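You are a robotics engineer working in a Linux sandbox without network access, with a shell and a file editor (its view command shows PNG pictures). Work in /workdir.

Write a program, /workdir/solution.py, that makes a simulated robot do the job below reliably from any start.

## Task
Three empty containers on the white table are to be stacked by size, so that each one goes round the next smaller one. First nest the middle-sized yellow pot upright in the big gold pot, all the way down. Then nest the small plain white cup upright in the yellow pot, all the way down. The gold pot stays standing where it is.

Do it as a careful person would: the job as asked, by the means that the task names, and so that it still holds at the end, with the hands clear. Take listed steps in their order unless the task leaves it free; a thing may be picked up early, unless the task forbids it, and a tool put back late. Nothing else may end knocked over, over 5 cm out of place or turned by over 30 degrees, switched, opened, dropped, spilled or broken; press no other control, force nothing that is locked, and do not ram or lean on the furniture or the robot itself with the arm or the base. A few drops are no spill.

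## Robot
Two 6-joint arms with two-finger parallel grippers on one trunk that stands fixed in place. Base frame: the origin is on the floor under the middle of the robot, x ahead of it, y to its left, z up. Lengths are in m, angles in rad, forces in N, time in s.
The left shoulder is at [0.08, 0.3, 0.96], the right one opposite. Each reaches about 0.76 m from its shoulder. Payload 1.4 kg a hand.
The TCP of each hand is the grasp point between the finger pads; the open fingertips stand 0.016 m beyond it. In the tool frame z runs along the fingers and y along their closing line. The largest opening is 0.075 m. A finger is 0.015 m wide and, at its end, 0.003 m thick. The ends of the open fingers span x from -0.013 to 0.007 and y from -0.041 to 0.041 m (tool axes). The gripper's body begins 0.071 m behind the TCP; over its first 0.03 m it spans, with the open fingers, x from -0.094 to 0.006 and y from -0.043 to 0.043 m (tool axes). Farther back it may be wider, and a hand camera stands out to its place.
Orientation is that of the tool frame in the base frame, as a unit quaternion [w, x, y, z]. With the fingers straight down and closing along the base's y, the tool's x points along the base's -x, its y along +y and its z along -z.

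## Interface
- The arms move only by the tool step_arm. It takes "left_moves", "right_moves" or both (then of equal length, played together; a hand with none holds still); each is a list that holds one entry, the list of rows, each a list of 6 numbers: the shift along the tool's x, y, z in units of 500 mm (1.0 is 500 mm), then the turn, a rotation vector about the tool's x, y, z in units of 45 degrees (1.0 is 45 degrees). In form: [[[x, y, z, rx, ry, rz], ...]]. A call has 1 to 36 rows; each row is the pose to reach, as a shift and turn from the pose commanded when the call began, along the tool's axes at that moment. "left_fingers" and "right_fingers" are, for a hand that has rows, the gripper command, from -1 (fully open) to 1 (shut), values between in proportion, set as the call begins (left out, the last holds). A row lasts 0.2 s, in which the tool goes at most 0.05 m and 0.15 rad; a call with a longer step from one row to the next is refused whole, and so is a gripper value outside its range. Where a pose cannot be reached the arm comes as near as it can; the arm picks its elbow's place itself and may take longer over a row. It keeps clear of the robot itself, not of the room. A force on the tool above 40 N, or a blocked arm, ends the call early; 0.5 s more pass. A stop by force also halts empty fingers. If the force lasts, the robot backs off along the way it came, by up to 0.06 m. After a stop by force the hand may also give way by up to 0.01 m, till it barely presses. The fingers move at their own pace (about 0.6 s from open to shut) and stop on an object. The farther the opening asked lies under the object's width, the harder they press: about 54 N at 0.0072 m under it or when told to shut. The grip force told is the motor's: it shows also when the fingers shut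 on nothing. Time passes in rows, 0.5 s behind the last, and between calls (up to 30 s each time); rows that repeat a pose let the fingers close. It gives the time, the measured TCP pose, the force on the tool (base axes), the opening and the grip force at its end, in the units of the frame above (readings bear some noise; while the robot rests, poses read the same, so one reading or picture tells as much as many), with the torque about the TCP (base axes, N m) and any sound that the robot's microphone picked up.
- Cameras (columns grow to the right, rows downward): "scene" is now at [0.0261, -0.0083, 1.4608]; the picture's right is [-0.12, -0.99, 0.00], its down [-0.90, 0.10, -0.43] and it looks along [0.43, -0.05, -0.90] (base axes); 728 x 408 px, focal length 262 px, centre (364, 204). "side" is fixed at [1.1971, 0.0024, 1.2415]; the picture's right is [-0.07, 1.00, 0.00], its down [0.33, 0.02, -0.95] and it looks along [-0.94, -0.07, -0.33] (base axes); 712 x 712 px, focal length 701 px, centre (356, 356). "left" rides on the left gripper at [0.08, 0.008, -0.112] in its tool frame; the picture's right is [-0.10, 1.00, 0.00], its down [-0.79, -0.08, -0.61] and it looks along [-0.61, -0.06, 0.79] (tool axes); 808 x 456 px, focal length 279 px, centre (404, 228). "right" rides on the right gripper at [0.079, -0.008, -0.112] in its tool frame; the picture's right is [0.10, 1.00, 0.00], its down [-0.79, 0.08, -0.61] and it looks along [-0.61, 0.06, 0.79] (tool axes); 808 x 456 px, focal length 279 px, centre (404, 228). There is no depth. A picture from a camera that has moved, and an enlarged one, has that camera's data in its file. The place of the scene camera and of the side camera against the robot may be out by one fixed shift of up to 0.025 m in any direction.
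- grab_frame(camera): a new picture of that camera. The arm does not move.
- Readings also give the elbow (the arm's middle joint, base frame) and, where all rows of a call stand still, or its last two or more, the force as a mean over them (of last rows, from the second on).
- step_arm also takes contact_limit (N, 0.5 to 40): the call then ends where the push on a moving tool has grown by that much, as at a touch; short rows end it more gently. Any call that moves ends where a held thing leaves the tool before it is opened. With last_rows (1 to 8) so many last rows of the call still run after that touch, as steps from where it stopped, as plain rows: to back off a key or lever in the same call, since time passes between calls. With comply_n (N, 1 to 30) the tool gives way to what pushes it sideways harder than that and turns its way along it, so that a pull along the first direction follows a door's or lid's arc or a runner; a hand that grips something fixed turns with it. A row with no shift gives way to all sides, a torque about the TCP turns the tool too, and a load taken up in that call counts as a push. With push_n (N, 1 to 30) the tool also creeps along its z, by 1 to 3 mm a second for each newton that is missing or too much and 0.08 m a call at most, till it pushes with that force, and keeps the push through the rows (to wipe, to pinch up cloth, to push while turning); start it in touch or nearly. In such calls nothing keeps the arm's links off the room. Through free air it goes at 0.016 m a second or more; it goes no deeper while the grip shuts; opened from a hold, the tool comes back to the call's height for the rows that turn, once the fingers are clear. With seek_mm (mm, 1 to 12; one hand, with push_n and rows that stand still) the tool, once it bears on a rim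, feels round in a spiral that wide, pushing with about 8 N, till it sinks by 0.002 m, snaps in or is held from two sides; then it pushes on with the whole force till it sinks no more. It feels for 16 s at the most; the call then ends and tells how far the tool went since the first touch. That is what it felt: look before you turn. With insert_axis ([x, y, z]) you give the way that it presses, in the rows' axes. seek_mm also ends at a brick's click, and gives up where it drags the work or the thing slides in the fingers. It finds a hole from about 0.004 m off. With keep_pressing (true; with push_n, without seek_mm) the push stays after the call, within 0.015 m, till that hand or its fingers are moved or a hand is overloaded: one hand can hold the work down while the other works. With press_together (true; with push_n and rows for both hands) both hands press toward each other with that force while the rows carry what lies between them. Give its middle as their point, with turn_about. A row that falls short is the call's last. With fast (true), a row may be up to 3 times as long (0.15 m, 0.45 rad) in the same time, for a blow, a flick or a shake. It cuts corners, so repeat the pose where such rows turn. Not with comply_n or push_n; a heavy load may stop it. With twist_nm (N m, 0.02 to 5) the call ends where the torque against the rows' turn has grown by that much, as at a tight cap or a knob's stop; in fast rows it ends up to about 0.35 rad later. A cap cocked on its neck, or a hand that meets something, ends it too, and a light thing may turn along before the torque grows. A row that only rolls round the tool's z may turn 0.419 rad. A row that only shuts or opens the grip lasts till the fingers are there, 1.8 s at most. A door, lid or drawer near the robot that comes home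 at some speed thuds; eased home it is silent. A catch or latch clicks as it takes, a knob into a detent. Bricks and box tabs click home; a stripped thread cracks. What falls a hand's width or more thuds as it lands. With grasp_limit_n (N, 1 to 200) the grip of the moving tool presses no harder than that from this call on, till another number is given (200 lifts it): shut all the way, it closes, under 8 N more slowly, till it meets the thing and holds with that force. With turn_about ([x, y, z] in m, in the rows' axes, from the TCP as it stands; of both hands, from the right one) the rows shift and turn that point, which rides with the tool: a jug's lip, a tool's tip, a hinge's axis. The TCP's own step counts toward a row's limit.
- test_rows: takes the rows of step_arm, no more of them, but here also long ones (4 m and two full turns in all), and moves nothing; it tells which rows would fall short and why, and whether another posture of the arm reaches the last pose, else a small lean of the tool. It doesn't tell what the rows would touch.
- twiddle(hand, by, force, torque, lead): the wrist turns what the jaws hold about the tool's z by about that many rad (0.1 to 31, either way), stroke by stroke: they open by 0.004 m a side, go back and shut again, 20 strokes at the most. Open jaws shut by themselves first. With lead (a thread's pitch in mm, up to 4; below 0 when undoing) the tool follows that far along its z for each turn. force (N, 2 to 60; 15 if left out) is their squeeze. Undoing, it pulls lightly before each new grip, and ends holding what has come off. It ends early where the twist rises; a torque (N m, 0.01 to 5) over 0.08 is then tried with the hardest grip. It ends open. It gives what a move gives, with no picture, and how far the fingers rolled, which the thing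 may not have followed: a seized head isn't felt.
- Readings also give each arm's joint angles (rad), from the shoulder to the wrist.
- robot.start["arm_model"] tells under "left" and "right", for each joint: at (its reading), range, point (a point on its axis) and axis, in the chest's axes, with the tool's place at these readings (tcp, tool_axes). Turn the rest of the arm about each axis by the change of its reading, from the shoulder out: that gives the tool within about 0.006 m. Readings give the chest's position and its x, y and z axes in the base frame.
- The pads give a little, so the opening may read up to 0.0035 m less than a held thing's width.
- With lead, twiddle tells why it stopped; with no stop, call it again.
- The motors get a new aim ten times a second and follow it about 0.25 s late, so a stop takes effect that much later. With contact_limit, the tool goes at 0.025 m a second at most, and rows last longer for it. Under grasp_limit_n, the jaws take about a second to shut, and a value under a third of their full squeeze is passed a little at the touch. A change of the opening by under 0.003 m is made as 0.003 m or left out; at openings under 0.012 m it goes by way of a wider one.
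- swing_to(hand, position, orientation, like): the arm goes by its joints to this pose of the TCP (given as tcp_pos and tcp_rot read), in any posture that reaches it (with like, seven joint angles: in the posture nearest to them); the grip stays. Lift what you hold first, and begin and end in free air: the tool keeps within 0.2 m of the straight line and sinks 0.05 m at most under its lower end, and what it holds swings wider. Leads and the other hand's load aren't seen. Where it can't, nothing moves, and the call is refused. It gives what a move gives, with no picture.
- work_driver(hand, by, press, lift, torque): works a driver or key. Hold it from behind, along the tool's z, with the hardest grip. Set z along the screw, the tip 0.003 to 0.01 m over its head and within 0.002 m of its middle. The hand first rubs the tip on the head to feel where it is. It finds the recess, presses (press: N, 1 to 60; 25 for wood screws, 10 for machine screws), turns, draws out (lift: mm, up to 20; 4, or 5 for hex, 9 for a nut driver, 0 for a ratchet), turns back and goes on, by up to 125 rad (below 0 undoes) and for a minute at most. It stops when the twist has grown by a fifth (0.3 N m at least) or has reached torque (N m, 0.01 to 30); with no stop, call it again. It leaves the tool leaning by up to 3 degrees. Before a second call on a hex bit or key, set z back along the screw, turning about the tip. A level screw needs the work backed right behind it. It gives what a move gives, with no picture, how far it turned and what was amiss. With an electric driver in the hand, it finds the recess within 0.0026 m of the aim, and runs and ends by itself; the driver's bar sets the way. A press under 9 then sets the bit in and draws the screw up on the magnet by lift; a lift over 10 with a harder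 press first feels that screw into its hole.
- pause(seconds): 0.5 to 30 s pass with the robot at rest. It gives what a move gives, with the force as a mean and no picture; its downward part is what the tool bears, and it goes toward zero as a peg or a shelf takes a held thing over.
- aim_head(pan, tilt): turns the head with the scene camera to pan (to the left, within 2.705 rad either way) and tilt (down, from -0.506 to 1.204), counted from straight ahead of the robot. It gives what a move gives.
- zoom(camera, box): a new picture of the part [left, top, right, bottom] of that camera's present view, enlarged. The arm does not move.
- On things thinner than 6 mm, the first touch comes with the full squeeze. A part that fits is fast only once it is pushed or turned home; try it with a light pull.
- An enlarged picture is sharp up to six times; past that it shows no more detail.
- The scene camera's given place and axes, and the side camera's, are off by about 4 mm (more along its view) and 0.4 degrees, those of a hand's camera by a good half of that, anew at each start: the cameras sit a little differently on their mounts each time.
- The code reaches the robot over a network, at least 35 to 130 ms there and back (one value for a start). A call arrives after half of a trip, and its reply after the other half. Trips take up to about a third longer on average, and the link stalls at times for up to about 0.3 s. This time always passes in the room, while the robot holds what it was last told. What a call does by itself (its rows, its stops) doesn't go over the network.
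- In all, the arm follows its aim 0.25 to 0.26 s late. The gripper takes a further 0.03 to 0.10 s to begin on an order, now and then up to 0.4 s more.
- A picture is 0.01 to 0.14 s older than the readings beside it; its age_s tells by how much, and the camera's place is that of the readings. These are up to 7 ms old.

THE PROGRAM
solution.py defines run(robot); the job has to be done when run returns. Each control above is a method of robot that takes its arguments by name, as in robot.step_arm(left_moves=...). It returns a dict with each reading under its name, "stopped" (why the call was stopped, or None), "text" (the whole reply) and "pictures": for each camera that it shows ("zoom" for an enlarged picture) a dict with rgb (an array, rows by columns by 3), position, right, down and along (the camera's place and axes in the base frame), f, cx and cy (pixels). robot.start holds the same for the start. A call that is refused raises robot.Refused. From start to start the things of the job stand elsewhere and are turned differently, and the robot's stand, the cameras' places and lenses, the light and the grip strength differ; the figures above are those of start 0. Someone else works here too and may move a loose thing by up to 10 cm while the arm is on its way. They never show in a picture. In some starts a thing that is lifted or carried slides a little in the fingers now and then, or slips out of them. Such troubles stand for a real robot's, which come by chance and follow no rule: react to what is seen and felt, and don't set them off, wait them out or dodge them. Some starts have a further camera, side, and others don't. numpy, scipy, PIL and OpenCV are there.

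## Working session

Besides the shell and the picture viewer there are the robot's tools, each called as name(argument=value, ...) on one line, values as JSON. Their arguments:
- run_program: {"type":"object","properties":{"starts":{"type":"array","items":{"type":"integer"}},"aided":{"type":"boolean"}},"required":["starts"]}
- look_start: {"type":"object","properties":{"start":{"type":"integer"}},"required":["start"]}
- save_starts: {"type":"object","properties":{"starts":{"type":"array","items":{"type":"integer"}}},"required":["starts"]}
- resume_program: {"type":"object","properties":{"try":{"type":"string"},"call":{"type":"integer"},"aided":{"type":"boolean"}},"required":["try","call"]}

Start 0 reads:
time: 0.0
left_tcp_pos: [0.3991, 0.2993, 0.8884]
left_tcp_rot: [0.004, 0.005, 1.0, 0.003]
left_wrist_force: [0.3, -0.6, 0.2]
left_wrist_torque: [0.04, 0.0, 0.02]
left_finger_gap: 0.075
left_gripper_force: 0.1
left_joint angles: [0.007, 0.463, 0.0, 1.618, 1.052, 1.578, -0.005]
left_elbow: [0.1978, 0.2989, 1.196]
right_tcp_pos: [0.396, -0.3012, 0.8862]
right_tcp_rot: [-0.004, 0.002, 1.0, 0.001]
right_wrist_force: [-0.1, -0.3, -0.2]
right_wrist_torque: [-0.03, -0.01, 0.0]
right_finger_gap: 0.075
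right_gripper_force: 0.1
right_joint angles: [-0.003, 0.468, 0.0, 1.623, 1.059, 1.569, -0.002]
right_elbow: [0.199, -0.3009, 1.196]
chest position: [-0.0, 0.0001, 0.96]
chest axes: [[1.0, 0.0, 0.0], [0.0, 1.0, 0.0], [0.0, 0.0, 1.0]]
head pan, tilt: [-0.115, 1.126]
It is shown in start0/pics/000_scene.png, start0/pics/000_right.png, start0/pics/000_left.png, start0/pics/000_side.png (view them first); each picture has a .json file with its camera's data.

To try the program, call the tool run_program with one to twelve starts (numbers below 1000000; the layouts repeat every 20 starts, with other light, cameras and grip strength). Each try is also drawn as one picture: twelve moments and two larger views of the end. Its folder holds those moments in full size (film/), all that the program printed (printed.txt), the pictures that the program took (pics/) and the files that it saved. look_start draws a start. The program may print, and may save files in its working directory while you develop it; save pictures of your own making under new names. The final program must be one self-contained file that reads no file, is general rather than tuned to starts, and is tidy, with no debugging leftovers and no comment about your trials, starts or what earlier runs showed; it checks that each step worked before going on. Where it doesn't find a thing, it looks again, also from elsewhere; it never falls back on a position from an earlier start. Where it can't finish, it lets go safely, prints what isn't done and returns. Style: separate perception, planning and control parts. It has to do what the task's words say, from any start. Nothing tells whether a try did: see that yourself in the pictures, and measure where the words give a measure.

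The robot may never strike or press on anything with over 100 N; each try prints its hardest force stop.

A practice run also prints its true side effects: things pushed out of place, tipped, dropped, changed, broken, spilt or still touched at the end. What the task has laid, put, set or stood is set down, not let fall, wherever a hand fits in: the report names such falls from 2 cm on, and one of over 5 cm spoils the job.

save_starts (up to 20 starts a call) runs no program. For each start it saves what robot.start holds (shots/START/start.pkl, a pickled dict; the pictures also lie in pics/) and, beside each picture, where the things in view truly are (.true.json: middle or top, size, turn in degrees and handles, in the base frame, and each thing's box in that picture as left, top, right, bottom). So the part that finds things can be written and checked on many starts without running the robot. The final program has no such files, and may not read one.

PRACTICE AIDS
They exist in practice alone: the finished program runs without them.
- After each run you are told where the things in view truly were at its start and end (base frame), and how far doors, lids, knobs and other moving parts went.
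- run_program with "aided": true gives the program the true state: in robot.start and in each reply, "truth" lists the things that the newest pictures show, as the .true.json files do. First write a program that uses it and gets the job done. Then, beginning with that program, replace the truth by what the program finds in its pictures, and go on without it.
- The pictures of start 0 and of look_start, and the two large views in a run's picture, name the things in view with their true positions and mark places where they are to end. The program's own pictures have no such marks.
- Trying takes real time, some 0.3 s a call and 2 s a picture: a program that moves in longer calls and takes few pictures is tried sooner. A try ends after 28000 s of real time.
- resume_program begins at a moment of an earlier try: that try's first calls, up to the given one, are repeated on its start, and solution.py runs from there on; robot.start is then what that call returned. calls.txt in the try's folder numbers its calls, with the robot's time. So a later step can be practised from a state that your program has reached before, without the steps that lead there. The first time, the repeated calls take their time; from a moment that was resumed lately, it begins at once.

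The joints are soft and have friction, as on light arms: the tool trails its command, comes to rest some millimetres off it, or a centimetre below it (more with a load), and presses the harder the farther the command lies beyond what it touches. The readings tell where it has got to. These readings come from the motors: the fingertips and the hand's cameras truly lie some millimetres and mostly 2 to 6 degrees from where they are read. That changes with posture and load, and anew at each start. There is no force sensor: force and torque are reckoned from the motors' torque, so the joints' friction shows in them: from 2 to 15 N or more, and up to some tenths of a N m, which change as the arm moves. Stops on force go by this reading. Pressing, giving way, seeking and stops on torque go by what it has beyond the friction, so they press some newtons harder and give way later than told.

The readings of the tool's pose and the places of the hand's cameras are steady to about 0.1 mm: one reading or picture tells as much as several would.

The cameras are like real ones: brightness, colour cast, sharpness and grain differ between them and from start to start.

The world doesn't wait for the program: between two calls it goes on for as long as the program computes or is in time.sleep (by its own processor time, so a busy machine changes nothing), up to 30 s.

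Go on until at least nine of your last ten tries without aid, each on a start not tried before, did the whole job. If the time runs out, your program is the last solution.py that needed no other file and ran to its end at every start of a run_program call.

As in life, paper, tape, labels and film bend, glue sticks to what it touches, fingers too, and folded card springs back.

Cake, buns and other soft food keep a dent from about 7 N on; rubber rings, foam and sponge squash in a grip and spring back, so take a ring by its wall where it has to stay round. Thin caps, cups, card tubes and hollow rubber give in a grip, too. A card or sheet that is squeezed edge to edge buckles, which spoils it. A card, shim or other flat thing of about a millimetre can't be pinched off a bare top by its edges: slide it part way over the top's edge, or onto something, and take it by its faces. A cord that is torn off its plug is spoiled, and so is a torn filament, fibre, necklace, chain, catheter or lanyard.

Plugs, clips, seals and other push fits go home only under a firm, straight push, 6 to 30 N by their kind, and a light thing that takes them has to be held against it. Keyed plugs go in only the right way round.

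```bash
cd /workdir; ls -laR . | head -50; cat start0/pics/*.json; nproc; free -g; python3 -V
```

```text
.:
total 16
drwxr-xr-x  4 agent agent 4096 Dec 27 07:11 .
drwxr-xr-x 22 root  root  4096 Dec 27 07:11 ..
drwxr-xr-x  2 agent agent 4096 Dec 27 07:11 pics
drwxr-xr-x  3 agent agent 4096 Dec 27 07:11 start0

./pics:
total 8
drwxr-xr-x 2 agent agent 4096 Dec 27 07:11 .
drwxr-xr-x 4 agent agent 4096 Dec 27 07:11 ..

./start0:
total 12
drwxr-xr-x 3 agent agent 4096 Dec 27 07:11 .
drwxr-xr-x 4 agent agent 4096 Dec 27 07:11 ..
drwxr-xr-x 2 agent agent 4096 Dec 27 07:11 pics

./start0/pics:
total 2272
drwxr-xr-x 2 agent agent   4096 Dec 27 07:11 .
drwxr-xr-x 3 agent agent   4096 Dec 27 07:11 ..
-rw-r--r-- 1 agent agent    198 Jan  1  1970 000_left.json
-rw-r--r-- 1 agent agent 524301 Jan  1  1970 000_left.png
-rw-r--r-- 1 agent agent    196 Jan  1  1970 000_right.json
-rw-r--r-- 1 agent agent 481799 Jan  1  1970 000_right.png
-rw-r--r-- 1 agent agent    200 Jan  1  1970 000_scene.json
-rw-r--r-- 1 agent agent 533853 Jan  1  1970 000_scene.png
-rw-r--r-- 1 agent agent    197 Jan  1  1970 000_side.json
-rw-r--r-- 1 agent agent 752615 Jan  1  1970 000_side.png
{"position": [0.319, 0.3077, 0.9994], "right": [0.1107, 0.9939, 0.0076], "down": [0.7801, -0.0916, 0.6189], "along": [0.6157, -0.0626, -0.7854], "f": 278.8, "cx": 404.0, "cy": 228.0, "age_s": 0.074}{"position": [0.3181, -0.3097, 0.9989], "right": [-0.0925, 0.9957, 0.002], "down": [0.7915, 0.0724, 0.6068], "along": [0.604, 0.0577, -0.7949], "f": 278.8, "cx": 404.0, "cy": 228.0, "age_s": 0.07}{"position": [0.0261, -0.0083, 1.4608], "right": [-0.1151, -0.9934, 0.0], "down": [-0.8966, 0.1039, -0.4306], "along": [0.4277, -0.0495, -0.9026], "f": 261.6, "cx": 364.0, "cy": 204.0, "age_s": 0.096}{"position": [1.1971, 0.0024, 1.2415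], "right": [-0.0748, 0.9972, 0.0], "down": [0.326, 0.0245, -0.9451], "along": [-0.9424, -0.0707, -0.3269], "f": 700.6, "cx": 356.0, "cy": 356.0, "age_s": 0.085}2
               total        used        free      shared  buff/cache   available
Mem:               3           0           3           0           0           3
Swap:              0           0           0
Python 3.13.15
```

View /workdir/start0/pics/000_scene.png

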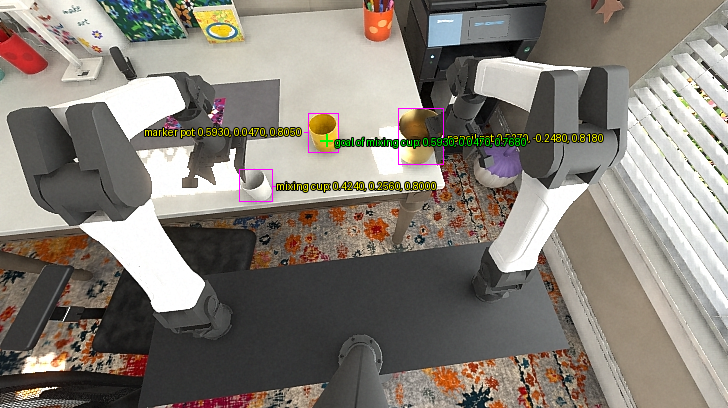

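View /workdir/start0/pics/000_right.png

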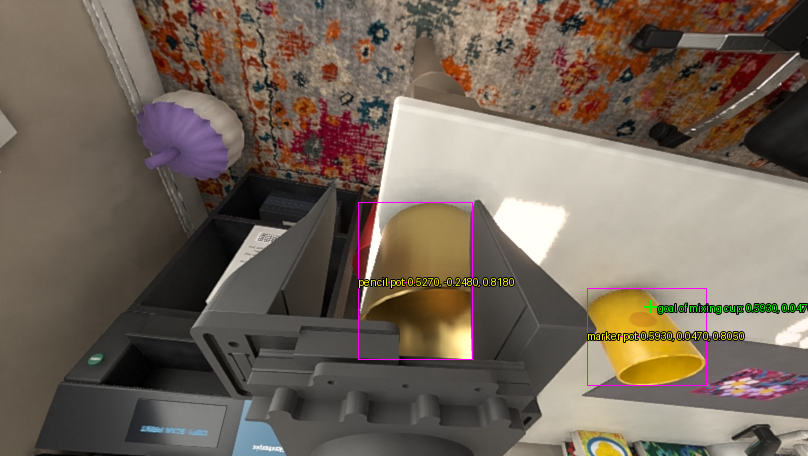

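View /workdir/start0/pics/000_left.png

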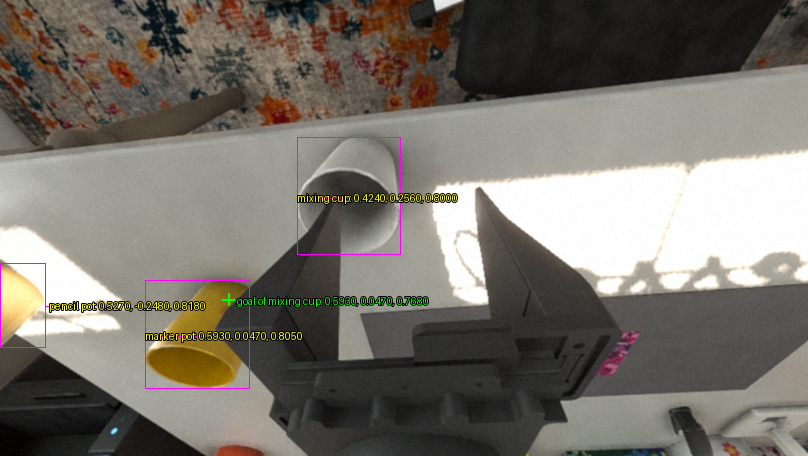

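View /workdir/start0/pics/000_side.png

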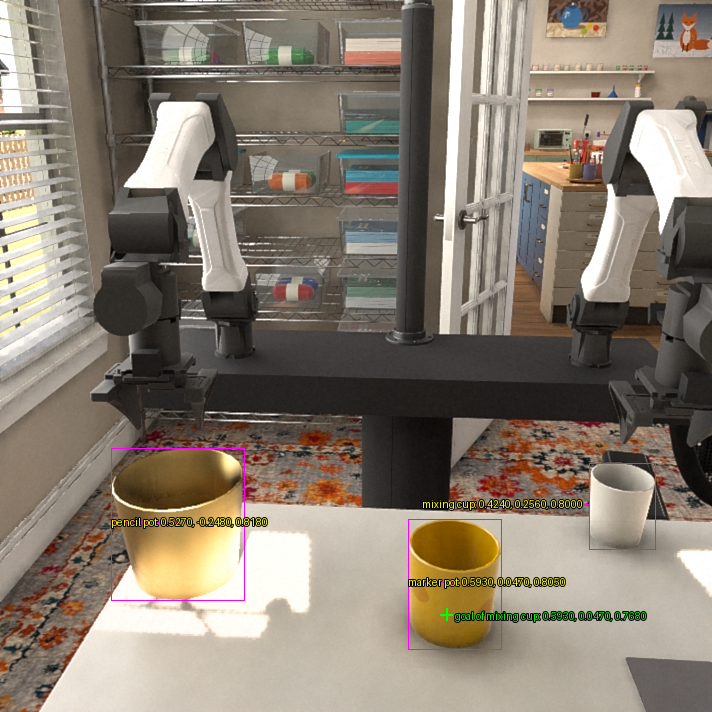

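save_starts(starts=[0,1,2,3,4,5,6,7,8,9,10,11,12,13,14,15,16,17,18,19])

```text
shots/0: start.pkl, pics/000_scene.true.json, pics/000_right.true.json, pics/000_left.true.json, pics/000_side.true.json
shots/1: start.pkl, pics/000_scene.true.json, pics/000_right.true.json, pics/000_left.true.json, pics/000_side.true.json
shots/2: start.pkl, pics/000_scene.true.json, pics/000_right.true.json, pics/000_left.true.json, pics/000_side.true.json
shots/3: start.pkl, pics/000_scene.true.json, pics/000_right.true.json, pics/000_left.true.json, pics/000_side.true.json
shots/4: start.pkl, pics/000_scene.true.json, pics/000_right.true.json, pics/000_left.true.json, pics/000_side.true.json
shots/5: start.pkl, pics/000_scene.true.json, pics/000_right.true.json, pics/000_left.true.json, pics/000_side.true.json
shots/6: start.pkl, pics/000_scene.true.json, pics/000_right.true.json, pics/000_left.true.json, pics/000_side.true.json
shots/7: start.pkl, pics/000_scene.true.json, pics/000_right.true.json, pics/000_left.true.json, pics/000_side.true.json
shots/8: start.pkl, pics/000_scene.true.json, pics/000_right.true.json, pics/000_left.true.json, pics/000_side.true.json
shots/9: start.pkl, pics/000_scene.true.json, pics/000_right.true.json, pics/000_left.true.json, pics/000_side.true.json
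shots/10: start.pkl, pics/000_scene.true.json, pics/000_right.true.json, pics/000_left.true.json, pics/000_side.true.json
shots/11: start.pkl, pics/000_scene.true.json, pics/000_right.true.json, pics/000_left.true.json, pics/000_side.true.json
shots/12: start.pkl, pics/000_scene.true.json, pics/000_right.true.json, pics/000_left.true.json, pics/000_side.true.json
start 13: the simulator could not run this start; take another
shots/14: start.pkl, pics/000_scene.true.json, pics/000_right.true.json, pics/000_left.true.json, pics/000_side.true.json
shots/15: start.pkl, pics/000_scene.true.json, pics/000_right.true.json, pics/000_left.true.json, pics/000_side.true.json
shots/16: start.pkl, pics/000_scene.true.json, pics/000_right.true.json, pics/000_left.true.json, pics/000_side.true.json
shots/17: start.pkl, pics/000_scene.true.json, pics/000_right.true.json, pics/000_left.true.json, pics/000_side.true.json
start 18: the simulator could not run this start; take another
shots/19: start.pkl, pics/000_scene.true.json, pics/000_right.true.json, pics/000_left.true.json, pics/000_side.true.json
```

```bash
cd /workdir; ls shots/0 shots/0/pics; cat shots/0/pics/000_scene.true.json; echo; python3 -c "
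import pickle
s=pickle.load(open('shots/0/start.pkl','rb'))
for k,v in s.items():
    if k=='pictures':
        for c,p in v.items(): print(c,{a:(b if a!='rgb' else b.shape) for a,b in p.items()})
    else: print(k,':',v)
"
```

```text
shots/0:
pics
start.pkl

shots/0/pics:
000_left.json
000_left.png
000_left.true.json
000_right.json
000_right.png
000_right.true.json
000_scene.json
000_scene.png
000_scene.true.json
000_side.json
000_side.png
000_side.true.json
{"time_s": 0.0, "things": [{"name": "marker pot", "centre": [0.593, 0.047, 0.805], "size": [0.09, 0.086, 0.09], "yaw": 175.0, "tilt": 0, "foot_top_z": [0.76, 0.85], "box": [308, 113, 338, 152]}, {"name": "pencil pot", "centre": [0.527, -0.248, 0.818], "size": [0.14, 0.133, 0.115], "yaw": 108.0, "tilt": 0, "foot_top_z": [0.76, 0.875], "box": [398, 108, 443, 164]}, {"name": "mixing cup", "centre": [0.424, 0.256, 0.8], "size": [0.072, 0.07, 0.08], "yaw": 57.0, "tilt": 0, "foot_top_z": [0.76, 0.84], "box": [239, 169, 272, 201]}]}
stopped : None
text : time: 0.0
left_tcp_pos: [0.3991, 0.2993, 0.8884]
left_tcp_rot: [0.004, 0.005, 1.0, 0.003]
left_wrist_force: [0.3, -0.6, 0.2]
left_wrist_torque: [0.04, 0.0, 0.02]
left_finger_gap: 0.075
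left_gripper_force: 0.1
left_joint angles: [0.007, 0.463, 0.0, 1.618, 1.052, 1.578, -0.005]
left_elbow: [0.1978, 0.2989, 1.196]
right_tcp_pos: [0.396, -0.3012, 0.8862]
right_tcp_rot: [-0.004, 0.002, 1.0, 0.001]
right_wrist_force: [-0.1, -0.3, -0.2]
right_wrist_torque: [-0.03, -0.01, 0.0]
right_finger_gap: 0.075
right_gripper_force: 0.1
right_joint angles: [-0.003, 0.468, 0.0, 1.623, 1.059, 1.569, -0.002]
right_elbow: [0.199, -0.3009, 1.196]
chest position: [-0.0, 0.0001, 0.96]
chest axes: [[1.0, 0.0, 0.0], [0.0, 1.0, 0.0], [0.0, 0.0, 1.0]]
head pan, tilt: [-0.115, 1.126]
time : 0.0
left_tcp_pos : [0.3991, 0.2993, 0.8884]
left_tcp_rot : [0.004, 0.005, 1.0, 0.003]
left_wrist_force : [0.3, -0.6, 0.2]
left_wrist_torque : [0.04, 0.0, 0.02]
left_finger_gap : 0.075
left_gripper_force : 0.1
left_joint angles : [0.007, 0.463, 0.0, 1.618, 1.052, 1.578, -0.005]
left_elbow : [0.1978, 0.2989, 1.196]
right_tcp_pos : [0.396, -0.3012, 0.8862]
right_tcp_rot : [-0.004, 0.002, 1.0, 0.001]
right_wrist_force : [-0.1, -0.3, -0.2]
right_wrist_torque : [-0.03, -0.01, 0.0]
right_finger_gap : 0.075
right_gripper_force : 0.1
right_joint angles : [-0.003, 0.468, 0.0, 1.623, 1.059, 1.569, -0.002]
right_elbow : [0.199, -0.3009, 1.196]
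chest position : [-0.0, 0.0001, 0.96]
chest axes : [[1.0, 0.0, 0.0], [0.0, 1.0, 0.0], [0.0, 0.0, 1.0]]
head pan, tilt : [-0.115, 1.126]
scene {'position': array([ 0.0261, -0.0083,  1.4608]), 'right': array([-0.1151, -0.9934,  0.    ]), 'down': array([-0.8966,  0.1039, -0.4306]), 'along': array([ 0.4277, -0.0495, -0.9026]), 'f': 261.6, 'cx': 364.0, 'cy': 204.0, 'age_s': 0.096, 'rgb': (408, 728, 3)}
right {'position': array([ 0.3181, -0.3097,  0.9989]), 'right': array([-0.0925,  0.9957,  0.002 ]), 'down': array([0.7915, 0.0724, 0.6068]), 'along': array([ 0.604 ,  0.0577, -0.7949]), 'f': 278.8, 'cx': 404.0, 'cy': 228.0, 'age_s': 0.07, 'rgb': (456, 808, 3)}
left {'position': array([0.319 , 0.3077, 0.9994]), 'right': array([0.1107, 0.9939, 0.0076]), 'down': array([ 0.7801, -0.0916,  0.6189]), 'along': array([ 0.6157, -0.0626, -0.7854]), 'f': 278.8, 'cx': 404.0, 'cy': 228.0, 'age_s': 0.074, 'rgb': (456, 808, 3)}
side {'position': array([1.1971, 0.0024, 1.2415]), 'right': array([-0.0748,  0.9972,  0.    ]), 'down': array([ 0.326 ,  0.0245, -0.9451]), 'along': array([-0.9424, -0.0707, -0.3269]), 'f': 700.6, 'cx': 356.0, 'cy': 356.0, 'age_s': 0.085, 'rgb': (712, 712, 3)}
arm_model : {'left': {'at': [0.00611, 0.46304, 0.0, 1.61809, 1.05156, 1.57743, -0.00506], 'range': [[-2.58309, 3.01942], [-1.53589, 2.05949], [0.0, 0.0], [0.03491, 3.05433], [-1.53589, 1.53589], [0.03491, 3.10669], [-2.05949, 2.05949]], 'point': [[0.06, 0.3, -0.0409], [0.08, 0.2999, 0.0], [0.08, 0.2999, 0.0], [0.1979, 0.2991, 0.2362], [0.441, 0.2976, 0.1689], [0.4812, 0.2974, 0.0952], [0.442, 0.2979, 0.0596]], 'axis': [[0.0, 0.0, -1.0], [0.0061, 1.0, 0.0], [0.0, 0.0, 0.0], [0.0061, 1.0, 0.0], [0.0061, 1.0, 0.0], [0.9999, -0.0061, 0.0089], [-0.0089, -0.0066, 0.9999]], 'slides': [False, False, False, False, False,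 False, False], 'tcp': [0.3992, 0.2993, -0.0718], 'tool_axes': [[-0.9999, 0.0112, -0.0088], [0.0111, 0.9999, 0.0067], [0.0089, 0.0066, -0.9999]]}, 'right': {'at': [-0.00436, 0.46775, 0.0, 1.62228, 1.05872, 1.56923, -0.00157], 'range': [[-2.58309, 3.01942], [-1.53589, 2.05949], [0.0, 0.0], [0.03491, 3.05433], [-1.53589, 1.53589], [0.03491, 3.10669], [-2.05949, 2.05949]], 'point': [[0.06, -0.3, -0.0409], [0.08, -0.3001, 0.0], [0.08, -0.3001, 0.0], [0.199, -0.3006, 0.2356], [0.4415, -0.3016, 0.1661], [0.4805, -0.3018, 0.0919], [0.4407, -0.3016, 0.0569]], 'axis': [[0.0, 0.0, 1.0], [0.0043, 1.0, 0.0], [0.0, 0.0, 0.0], [0.0043, 1.0, 0.0], [0.0043, 1.0, 0.0], [-1.0, 0.0043, 0.0073], [-0.0073, 0.0016, -1.0]], 'slides': [False, False, False, False, False, False, False], 'tcp': [0.3958, -0.3013, -0.0738], 'tool_axes': [[-1.0, 0.0027, 0.0073], [0.0028, 1.0, 0.0015], [-0.0073, 0.0016, -1.0]]}}
```

```bash
cd /workdir; python3 -c "
import json,glob,pickle
for i in range(20):
    try: s=pickle.load(open(f'shots/{i}/start.pkl','rb'))
    except: continue
    seen={}
    for f in glob.glob(f'shots/{i}/pics/*.true.json'):
        t=json.load(open(f))
        for th in (t if isinstance(t,list) else t.get('things',t)):
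            seen[th['name']]=th
    print(i,list(s['pictures']),s['left_tcp_pos'],s['right_tcp_pos'],s.get('head pan, tilt'))
    for k,v in seen.items(): print('   ',{a:b for a,b in v.items() if a!='box'})
"; pip list 2>/dev/null
```

```text
0 ['scene', 'right', 'left', 'side'] [0.3991, 0.2993, 0.8884] [0.396, -0.3012, 0.8862] [-0.115, 1.126]
    {'name': 'marker pot', 'centre': [0.593, 0.047, 0.805], 'size': [0.09, 0.086, 0.09], 'yaw': 175.0, 'tilt': 0, 'foot_top_z': [0.76, 0.85]}
    {'name': 'pencil pot', 'centre': [0.527, -0.248, 0.818], 'size': [0.14, 0.133, 0.115], 'yaw': 108.0, 'tilt': 0, 'foot_top_z': [0.76, 0.875]}
    {'name': 'mixing cup', 'centre': [0.424, 0.256, 0.8], 'size': [0.072, 0.07, 0.08], 'yaw': 57.0, 'tilt': 0, 'foot_top_z': [0.76, 0.84]}
1 ['scene', 'right', 'left', 'side'] [0.398, 0.3008, 0.8855] [0.398, -0.2996, 0.8843] [0.014, 1.002]
    {'name': 'marker pot', 'centre': [0.577, 0.032, 0.805], 'size': [0.09, 0.086, 0.09], 'yaw': 89.0, 'tilt': 0, 'foot_top_z': [0.76, 0.85]}
    {'name': 'pencil pot', 'centre': [0.669, -0.169, 0.818], 'size': [0.14, 0.133, 0.115], 'yaw': -37.0, 'tilt': 0, 'foot_top_z': [0.76, 0.875]}
    {'name': 'mixing cup', 'centre': [0.644, 0.164, 0.8], 'size': [0.072, 0.07, 0.08], 'yaw': 76.0, 'tilt': 0, 'foot_top_z': [0.76, 0.84]}
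2 ['scene', 'right', 'left', 'side'] [0.3988, 0.3004, 0.8841] [0.3979, -0.301, 0.8841] [0.639, 0.935]
    {'name': 'marker pot', 'centre': [0.517, 0.228, 0.805], 'size': [0.09, 0.086, 0.09], 'yaw': 168.0, 'tilt': 0, 'foot_top_z': [0.76, 0.85]}
    {'name': 'pencil pot', 'centre': [0.612, 0.048, 0.818], 'size': [0.14, 0.133, 0.115], 'yaw': 164.0, 'tilt': 0, 'foot_top_z': [0.76, 0.875]}
    {'name': 'mixing cup', 'centre': [0.428, 0.464, 0.8], 'size': [0.072, 0.07, 0.08], 'yaw': 119.0, 'tilt': 0, 'foot_top_z': [0.76, 0.84]}
    {'name': 'desk mat', 'centre': [0.73, 0.54, 0.761], 'size': [0.66, 0.29, 0.003], 'yaw': -90.0, 'tilt': 0, 'foot_top_z': [0.76, 0.763]}
3 ['scene', 'right', 'left', 'side'] [0.398, 0.3002, 0.8927] [0.4008, -0.3021, 0.8899] [0.281, 0.688]
    {'name': 'marker pot', 'centre': [0.532, 0.122, 0.805], 'size': [0.09, 0.086, 0.09], 'yaw': -113.0, 'tilt': 0, 'foot_top_z': [0.76, 0.85]}
    {'name': 'pencil pot', 'centre': [0.596, -0.112, 0.818], 'size': [0.14, 0.133, 0.115], 'yaw': -101.0, 'tilt': 0, 'foot_top_z': [0.76, 0.875]}
    {'name': 'mixing cup', 'centre': [0.562, 0.39, 0.8], 'size': [0.072, 0.07, 0.08], 'yaw': 36.0, 'tilt': 0, 'foot_top_z': [0.76, 0.84]}
4 ['scene', 'right', 'left', 'side'] [0.1871, 0.6241, 0.8893] [0.3985, -0.3008, 0.8842] [0.756, 0.836]
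    {'name': 'marker pot', 'centre': [0.429, 0.476, 0.805], 'size': [0.09, 0.086, 0.09], 'yaw': 38.0, 'tilt': 0, 'foot_top_z': [0.76, 0.85]}
    {'name': 'pencil pot', 'centre': [0.465, 0.244, 0.818], 'size': [0.14, 0.133, 0.115], 'yaw': -59.0, 'tilt': 0, 'foot_top_z': [0.76, 0.875]}
    {'name': 'mixing cup', 'centre': [0.231, 0.489, 0.8], 'size': [0.072, 0.07, 0.08], 'yaw': 23.0, 'tilt': 0, 'foot_top_z': [0.76, 0.84]}
    {'name': 'desk mat', 'centre': [0.24, 0.933, 0.761], 'size': [0.66, 0.29, 0.003], 'yaw': -45.0, 'tilt': 0, 'foot_top_z': [0.76, 0.763]}
5 ['scene', 'right', 'left', 'side'] [0.3938, 0.3029, 0.8886] [0.3966, -0.3027, 0.8841] [0.337, 1.087]
    {'name': 'marker pot', 'centre': [0.498, 0.128, 0.805], 'size': [0.09, 0.086, 0.09], 'yaw': 28.0, 'tilt': 0, 'foot_top_z': [0.76, 0.85]}
    {'name': 'pencil pot', 'centre': [0.527, -0.152, 0.818], 'size': [0.14, 0.133, 0.115], 'yaw': -158.0, 'tilt': 0, 'foot_top_z': [0.76, 0.875]}
    {'name': 'mixing cup', 'centre': [0.429, 0.327, 0.8], 'size': [0.072, 0.07, 0.08], 'yaw': -120.0, 'tilt': 0, 'foot_top_z': [0.76, 0.84]}
6 ['scene', 'right', 'left', 'side'] [0.3935, 0.3026, 0.8897] [0.3973, -0.2997, 0.8845] [0.045, 0.916]
    {'name': 'marker pot', 'centre': [0.687, -0.059, 0.805], 'size': [0.09, 0.086, 0.09], 'yaw': -166.0, 'tilt': 0, 'foot_top_z': [0.76, 0.85]}
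    {'name': 'pencil pot', 'centre': [0.518, -0.161, 0.818], 'size': [0.14, 0.133, 0.115], 'yaw': -40.0, 'tilt': 0, 'foot_top_z': [0.76, 0.875]}
    {'name': 'mixing cup', 'centre': [0.54, 0.271, 0.8], 'size': [0.072, 0.07, 0.08], 'yaw': 3.0, 'tilt': 0, 'foot_top_z': [0.76, 0.84]}
7 ['scene', 'right', 'left', 'side'] [0.3972, 0.3004, 0.8863] [0.3943, -0.3007, 0.8854] [0.4, 0.833]
    {'name': 'marker pot', 'centre': [0.633, 0.183, 0.805], 'size': [0.09, 0.086, 0.09], 'yaw': -91.0, 'tilt': 0, 'foot_top_z': [0.76, 0.85]}
    {'name': 'pencil pot', 'centre': [0.557, -0.018, 0.818], 'size': [0.14, 0.133, 0.115], 'yaw': 100.0, 'tilt': 0, 'foot_top_z': [0.76, 0.875]}
    {'name': 'mixing cup', 'centre': [0.544, 0.473, 0.8], 'size': [0.072, 0.07, 0.08], 'yaw': 46.0, 'tilt': 0, 'foot_top_z': [0.76, 0.84]}
8 ['scene', 'right', 'left', 'side'] [0.3989, 0.3031, 0.8852] [0.3977, -0.3037, 0.8842] [-0.339, 0.963]
    {'name': 'marker pot', 'centre': [0.477, 0.017, 0.805], 'size': [0.09, 0.086, 0.09], 'yaw': 90.0, 'tilt': 0, 'foot_top_z': [0.76, 0.85]}
    {'name': 'pencil pot', 'centre': [0.52, -0.176, 0.818], 'size': [0.14, 0.133, 0.115], 'yaw': -126.0, 'tilt': 0, 'foot_top_z': [0.76, 0.875]}
    {'name': 'mixing cup', 'centre': [0.681, 0.103, 0.8], 'size': [0.072, 0.07, 0.08], 'yaw': -159.0, 'tilt': 0, 'foot_top_z': [0.76, 0.84]}
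9 ['scene', 'right', 'left', 'side'] [0.3979, 0.303, 0.8851] [0.395, -0.2975, 0.8842] [-0.134, 0.925]
    {'name': 'marker pot', 'centre': [0.527, 0.185, 0.805], 'size': [0.09, 0.086, 0.09], 'yaw': -70.0, 'tilt': 0, 'foot_top_z': [0.76, 0.85]}
    {'name': 'pencil pot', 'centre': [0.604, -0.094, 0.818], 'size': [0.14, 0.133, 0.115], 'yaw': 117.0, 'tilt': 0, 'foot_top_z': [0.76, 0.875]}
    {'name': 'mixing cup', 'centre': [0.433, 0.316, 0.8], 'size': [0.072, 0.07, 0.08], 'yaw': -178.0, 'tilt': 0, 'foot_top_z': [0.76, 0.84]}
10 ['scene', 'right', 'left', 'side'] [0.3965, 0.3008, 0.8869] [0.3972, -0.3029, 0.8843] [-0.131, 0.789]
    {'name': 'marker pot', 'centre': [0.53, 0.074, 0.805], 'size': [0.09, 0.086, 0.09], 'yaw': -155.0, 'tilt': 0, 'foot_top_z': [0.76, 0.85]}
    {'name': 'pencil pot', 'centre': [0.516, -0.115, 0.818], 'size': [0.14, 0.133, 0.115], 'yaw': -47.0, 'tilt': 0, 'foot_top_z': [0.76, 0.875]}
    {'name': 'mixing cup', 'centre': [0.484, 0.211, 0.8], 'size': [0.072, 0.07, 0.08], 'yaw': 40.0, 'tilt': 0, 'foot_top_z': [0.76, 0.84]}
11 ['scene', 'right', 'left', 'side'] [0.3971, 0.3023, 0.8847] [0.3968, -0.3018, 0.8841] [0.086, 0.761]
    {'name': 'marker pot', 'centre': [0.503, 0.096, 0.805], 'size': [0.09, 0.086, 0.09], 'yaw': 124.0, 'tilt': 0, 'foot_top_z': [0.76, 0.85]}
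    {'name': 'pencil pot', 'centre': [0.526, -0.167, 0.818], 'size': [0.14, 0.133, 0.115], 'yaw': -11.0, 'tilt': 0, 'foot_top_z': [0.76, 0.875]}
    {'name': 'mixing cup', 'centre': [0.581, 0.32, 0.8], 'size': [0.072, 0.07, 0.08], 'yaw': 21.0, 'tilt': 0, 'foot_top_z': [0.76, 0.84]}
12 ['scene', 'right', 'left', 'side'] [0.398, 0.3033, 0.8851] [0.3976, -0.3019, 0.8843] [-0.068, 0.93]
    {'name': 'marker pot', 'centre': [0.615, 0.029, 0.805], 'size': [0.09, 0.086, 0.09], 'yaw': -118.0, 'tilt': 0, 'foot_top_z': [0.76, 0.85]}
    {'name': 'pencil pot', 'centre': [0.475, -0.211, 0.818], 'size': [0.14, 0.133, 0.115], 'yaw': 79.0, 'tilt': 0, 'foot_top_z': [0.76, 0.875]}
    {'name': 'mixing cup', 'centre': [0.5, 0.239, 0.8], 'size': [0.072, 0.07, 0.08], 'yaw': 117.0, 'tilt': 0, 'foot_top_z': [0.76, 0.84]}
14 ['scene', 'right', 'left', 'side'] [0.3982, 0.3033, 0.8853] [0.397, -0.303, 0.8844] [-0.171, 0.878]
    {'name': 'marker pot', 'centre': [0.53, 0.067, 0.805], 'size': [0.09, 0.086, 0.09], 'yaw': -60.0, 'tilt': 0, 'foot_top_z': [0.76, 0.85]}
    {'name': 'pencil pot', 'centre': [0.578, -0.108, 0.818], 'size': [0.14, 0.133, 0.115], 'yaw': -147.0, 'tilt': 0, 'foot_top_z': [0.76, 0.875]}
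    {'name': 'mixing cup', 'centre': [0.453, 0.335, 0.8], 'size': [0.072, 0.07, 0.08], 'yaw': -176.0, 'tilt': 0, 'foot_top_z': [0.76, 0.84]}
    {'name': 'desk mat', 'centre': [0.73, 0.54, 0.761], 'size': [0.66, 0.29, 0.003], 'yaw': -90.0, 'tilt': 0, 'foot_top_z': [0.76, 0.763]}
15 ['scene', 'right', 'left', 'side'] [0.3983, 0.3029, 0.8853] [0.3979, -0.3023, 0.8844] [0.377, 1.045]
    {'name': 'marker pot', 'centre': [0.483, 0.222, 0.805], 'size': [0.09, 0.086, 0.09], 'yaw': 109.0, 'tilt': 0, 'foot_top_z': [0.76, 0.85]}
    {'name': 'pencil pot', 'centre': [0.534, 0.026, 0.818], 'size': [0.14, 0.133, 0.115], 'yaw': 61.0, 'tilt': 0, 'foot_top_z': [0.76, 0.875]}
    {'name': 'mixing cup', 'centre': [0.524, 0.462, 0.8], 'size': [0.072, 0.07, 0.08], 'yaw': 69.0, 'tilt': 0, 'foot_top_z': [0.76, 0.84]}
16 ['scene', 'right', 'left', 'side'] [0.3967, 0.3019, 0.8853] [0.3973, -0.3028, 0.8844] [-0.12, 1.045]
    {'name': 'marker pot', 'centre': [0.45, -0.088, 0.805], 'size': [0.09, 0.086, 0.09], 'yaw': -72.0, 'tilt': 0, 'foot_top_z': [0.76, 0.85]}
    {'name': 'pencil pot', 'centre': [0.544, -0.272, 0.818], 'size': [0.14, 0.133, 0.115], 'yaw': -129.0, 'tilt': 0, 'foot_top_z': [0.76, 0.875]}
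    {'name': 'mixing cup', 'centre': [0.598, 0.147, 0.8], 'size': [0.072, 0.07, 0.08], 'yaw': -160.0, 'tilt': 0, 'foot_top_z': [0.76, 0.84]}
    {'name': 'chair seat', 'centre': [0.563, 0.519, 0.552], 'handles': [[0.422, 0.714, 0.945]], 'moves': 'turns', 'axis': [0.0, 0.0, 1.0], 'pivot': [0.622, 0.438, 0.38], 'now': 0.0, 'shut_open': [0.0, 360.0]}
17 ['scene', 'right', 'left', 'side'] [0.3961, 0.2996, 0.8852] [0.3064, -0.3, 0.8843] [0.049, 1.033]
    {'name': 'marker pot', 'centre': [0.61, -0.034, 0.805], 'size': [0.09, 0.086, 0.09], 'yaw': -32.0, 'tilt': 0, 'foot_top_z': [0.76, 0.85]}
    {'name': 'pencil pot', 'centre': [0.408, -0.199, 0.818], 'size': [0.14, 0.133, 0.115], 'yaw': 151.0, 'tilt': 0, 'foot_top_z': [0.76, 0.875]}
    {'name': 'mixing cup', 'centre': [0.501, 0.277, 0.8], 'size': [0.072, 0.07, 0.08], 'yaw': 21.0, 'tilt': 0, 'foot_top_z': [0.76, 0.84]}
    {'name': 'desk mat', 'centre': [0.73, 0.39, 0.761], 'size': [0.66, 0.29, 0.003], 'yaw': -90.0, 'tilt': 0, 'foot_top_z': [0.76, 0.763]}
19 ['scene', 'right', 'left', 'side'] [0.3978, 0.3031, 0.8855] [0.3973, -0.303, 0.8846] [-0.161, 0.895]
    {'name': 'marker pot', 'centre': [0.633, 0.171, 0.805], 'size': [0.09, 0.086, 0.09], 'yaw': -37.0, 'tilt': 0, 'foot_top_z': [0.76, 0.85]}
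    {'name': 'pencil pot', 'centre': [0.57, -0.2, 0.818], 'size': [0.14, 0.133, 0.115], 'yaw': 70.0, 'tilt': 0, 'foot_top_z': [0.76, 0.875]}
    {'name': 'mixing cup', 'centre': [0.479, 0.207, 0.8], 'size': [0.072, 0.07, 0.08], 'yaw': -100.0, 'tilt': 0, 'foot_top_z': [0.76, 0.84]}
```

```bash
cd /workdir; mkdir -p tmp; python3 -c "
import pickle,numpy as np,cv2
from PIL import Image
ims=[];ids=[]
for i in range(20):
    try: s=pickle.load(open(f'shots/{i}/start.pkl','rb'))
    except: continue
    im=s['pictures']['scene']['rgb'].copy()
    cv2.putText(im,str(i),(10,30),0,1,(255,0,0),2)
    ims.append(im); print(i,im.shape,[(c,p['rgb'].shape,p['f']) for c,p in s['pictures'].items()], s['pictures']['scene']['position'],s['pictures']['side']['position'])
for k in range(3):
    g=[cv2.resize(x,(728,408)) for x in ims[6*k:6*k+6]]
    Image.fromarray(np.vstack([np.hstack(g[2*r:2*r+2]) for r in range(3)])).save(f'tmp/m{k}.png')
import scipy;print(scipy.__version__,cv2.__version__,np.__version__)
"
```

```text
0 (408, 728, 3) [('scene', (408, 728, 3), 261.6), ('right', (456, 808, 3), 278.8), ('left', (456, 808, 3), 278.8), ('side', (712, 712, 3), 700.6)] [ 0.0261 -0.0083  1.4608] [1.1971 0.0024 1.2415]
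1 (408, 728, 3) [('scene', (408, 728, 3), 326.1), ('right', (456, 808, 3), 278.8), ('left', (456, 808, 3), 278.8), ('side', (712, 712, 3), 952.3)] [3.7700e-02 1.2000e-03 1.4706e+00] [0.8651 0.6923 1.2133]
2 (408, 728, 3) [('scene', (408, 728, 3), 308.0), ('right', (456, 808, 3), 278.8), ('left', (456, 808, 3), 278.8), ('side', (712, 712, 3), 978.1)] [0.0255 0.0532 1.4762] [0.8267 1.2392 1.2395]
3 (408, 728, 3) [('scene', (408, 728, 3), 247.8), ('right', (456, 808, 3), 278.8), ('left', (456, 808, 3), 278.8), ('side', (712, 712, 3), 683.9)] [0.0555 0.0293 1.5005] [ 1.1848 -0.2686  1.2901]
4 (408, 728, 3) [('scene', (408, 728, 3), 276.0), ('right', (456, 808, 3), 278.8), ('left', (456, 808, 3), 278.8), ('side', (712, 712, 3), 631.1)] [0.0242 0.0661 1.4855] [1.2436 0.1804 1.2601]
5 (408, 728, 3) [('scene', (408, 728, 3), 321.0), ('right', (456, 808, 3), 278.8), ('left', (456, 808, 3), 278.8), ('side', (712, 712, 3), 804.6)] [0.0259 0.0252 1.4637] [ 1.0884 -0.354   1.1317]
6 (408, 728, 3) [('scene', (408, 728, 3), 306.1), ('right', (456, 808, 3), 278.8), ('left', (456, 808, 3), 278.8), ('side', (712, 712, 3), 786.2)] [0.0445 0.004  1.478 ] [1.1066 0.4409 1.2169]
7 (408, 728, 3) [('scene', (408, 728, 3), 249.4), ('right', (456, 808, 3), 278.8), ('left', (456, 808, 3), 278.8), ('side', (712, 712, 3), 829.9)] [0.0431 0.0376 1.4859] [ 0.9246 -0.6214  1.1708]
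8 (408, 728, 3) [('scene', (408, 728, 3), 325.1), ('right', (456, 808, 3), 278.8), ('left', (456, 808, 3), 278.8), ('side', (712, 712, 3), 783.3)] [ 0.0359 -0.0288  1.4738] [ 1.1111 -0.2948  1.2702]
9 (408, 728, 3) [('scene', (408, 728, 3), 267.4), ('right', (456, 808, 3), 278.8), ('left', (456, 808, 3), 278.8), ('side', (712, 712, 3), 821.5)] [ 0.0431 -0.012   1.4773] [ 1.1625 -0.1877  1.2494]
10 (408, 728, 3) [('scene', (408, 728, 3), 282.3), ('right', (456, 808, 3), 278.8), ('left', (456, 808, 3), 278.8), ('side', (712, 712, 3), 827.4)] [ 0.0528 -0.0131  1.4902] [ 1.0651 -0.2939  1.258 ]
11 (408, 728, 3) [('scene', (408, 728, 3), 268.2), ('right', (456, 808, 3), 278.8), ('left', (456, 808, 3), 278.8), ('side', (712, 712, 3), 784.2)] [0.055  0.0086 1.4929] [ 0.9351 -0.5484  1.2699]
12 (408, 728, 3) [('scene', (408, 728, 3), 293.7), ('right', (456, 808, 3), 278.8), ('left', (456, 808, 3), 278.8), ('side', (712, 712, 3), 758.6)] [ 0.0433 -0.0061  1.4767] [1.1935 0.0649 1.2075]
14 (408, 728, 3) [('scene', (408, 728, 3), 279.8), ('right', (456, 808, 3), 278.8), ('left', (456, 808, 3), 278.8), ('side', (712, 712, 3), 824.9)] [ 0.0462 -0.0159  1.4816] [ 1.0992 -0.3459  1.249 ]
15 (408, 728, 3) [('scene', (408, 728, 3), 313.1), ('right', (456, 808, 3), 278.8), ('left', (456, 808, 3), 278.8), ('side', (712, 712, 3), 818.7)] [0.0283 0.0294 1.467 ] [ 0.927  -0.5893  1.171 ]
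16 (408, 728, 3) [('scene', (408, 728, 3), 327.6), ('right', (456, 808, 3), 278.8), ('left', (456, 808, 3), 278.8), ('side', (712, 712, 3), 755.9)] [ 0.0333 -0.0096  1.4669] [1.0874 0.4334 1.1888]
17 (408, 728, 3) [('scene', (408, 728, 3), 247.8), ('right', (456, 808, 3), 278.8), ('left', (456, 808, 3), 278.8), ('side', (712, 712, 3), 764.0)] [0.035  0.0041 1.468 ] [ 1.1158 -0.3061  1.1857]
19 (408, 728, 3) [('scene', (408, 728, 3), 285.3), ('right', (456, 808, 3), 278.8), ('left', (456, 808, 3), 278.8), ('side', (712, 712, 3), 792.5)] [ 0.045  -0.0148  1.4799] [ 1.1458 -0.3462  1.2131]
1.16.1 4.12.0 2.3.5
```

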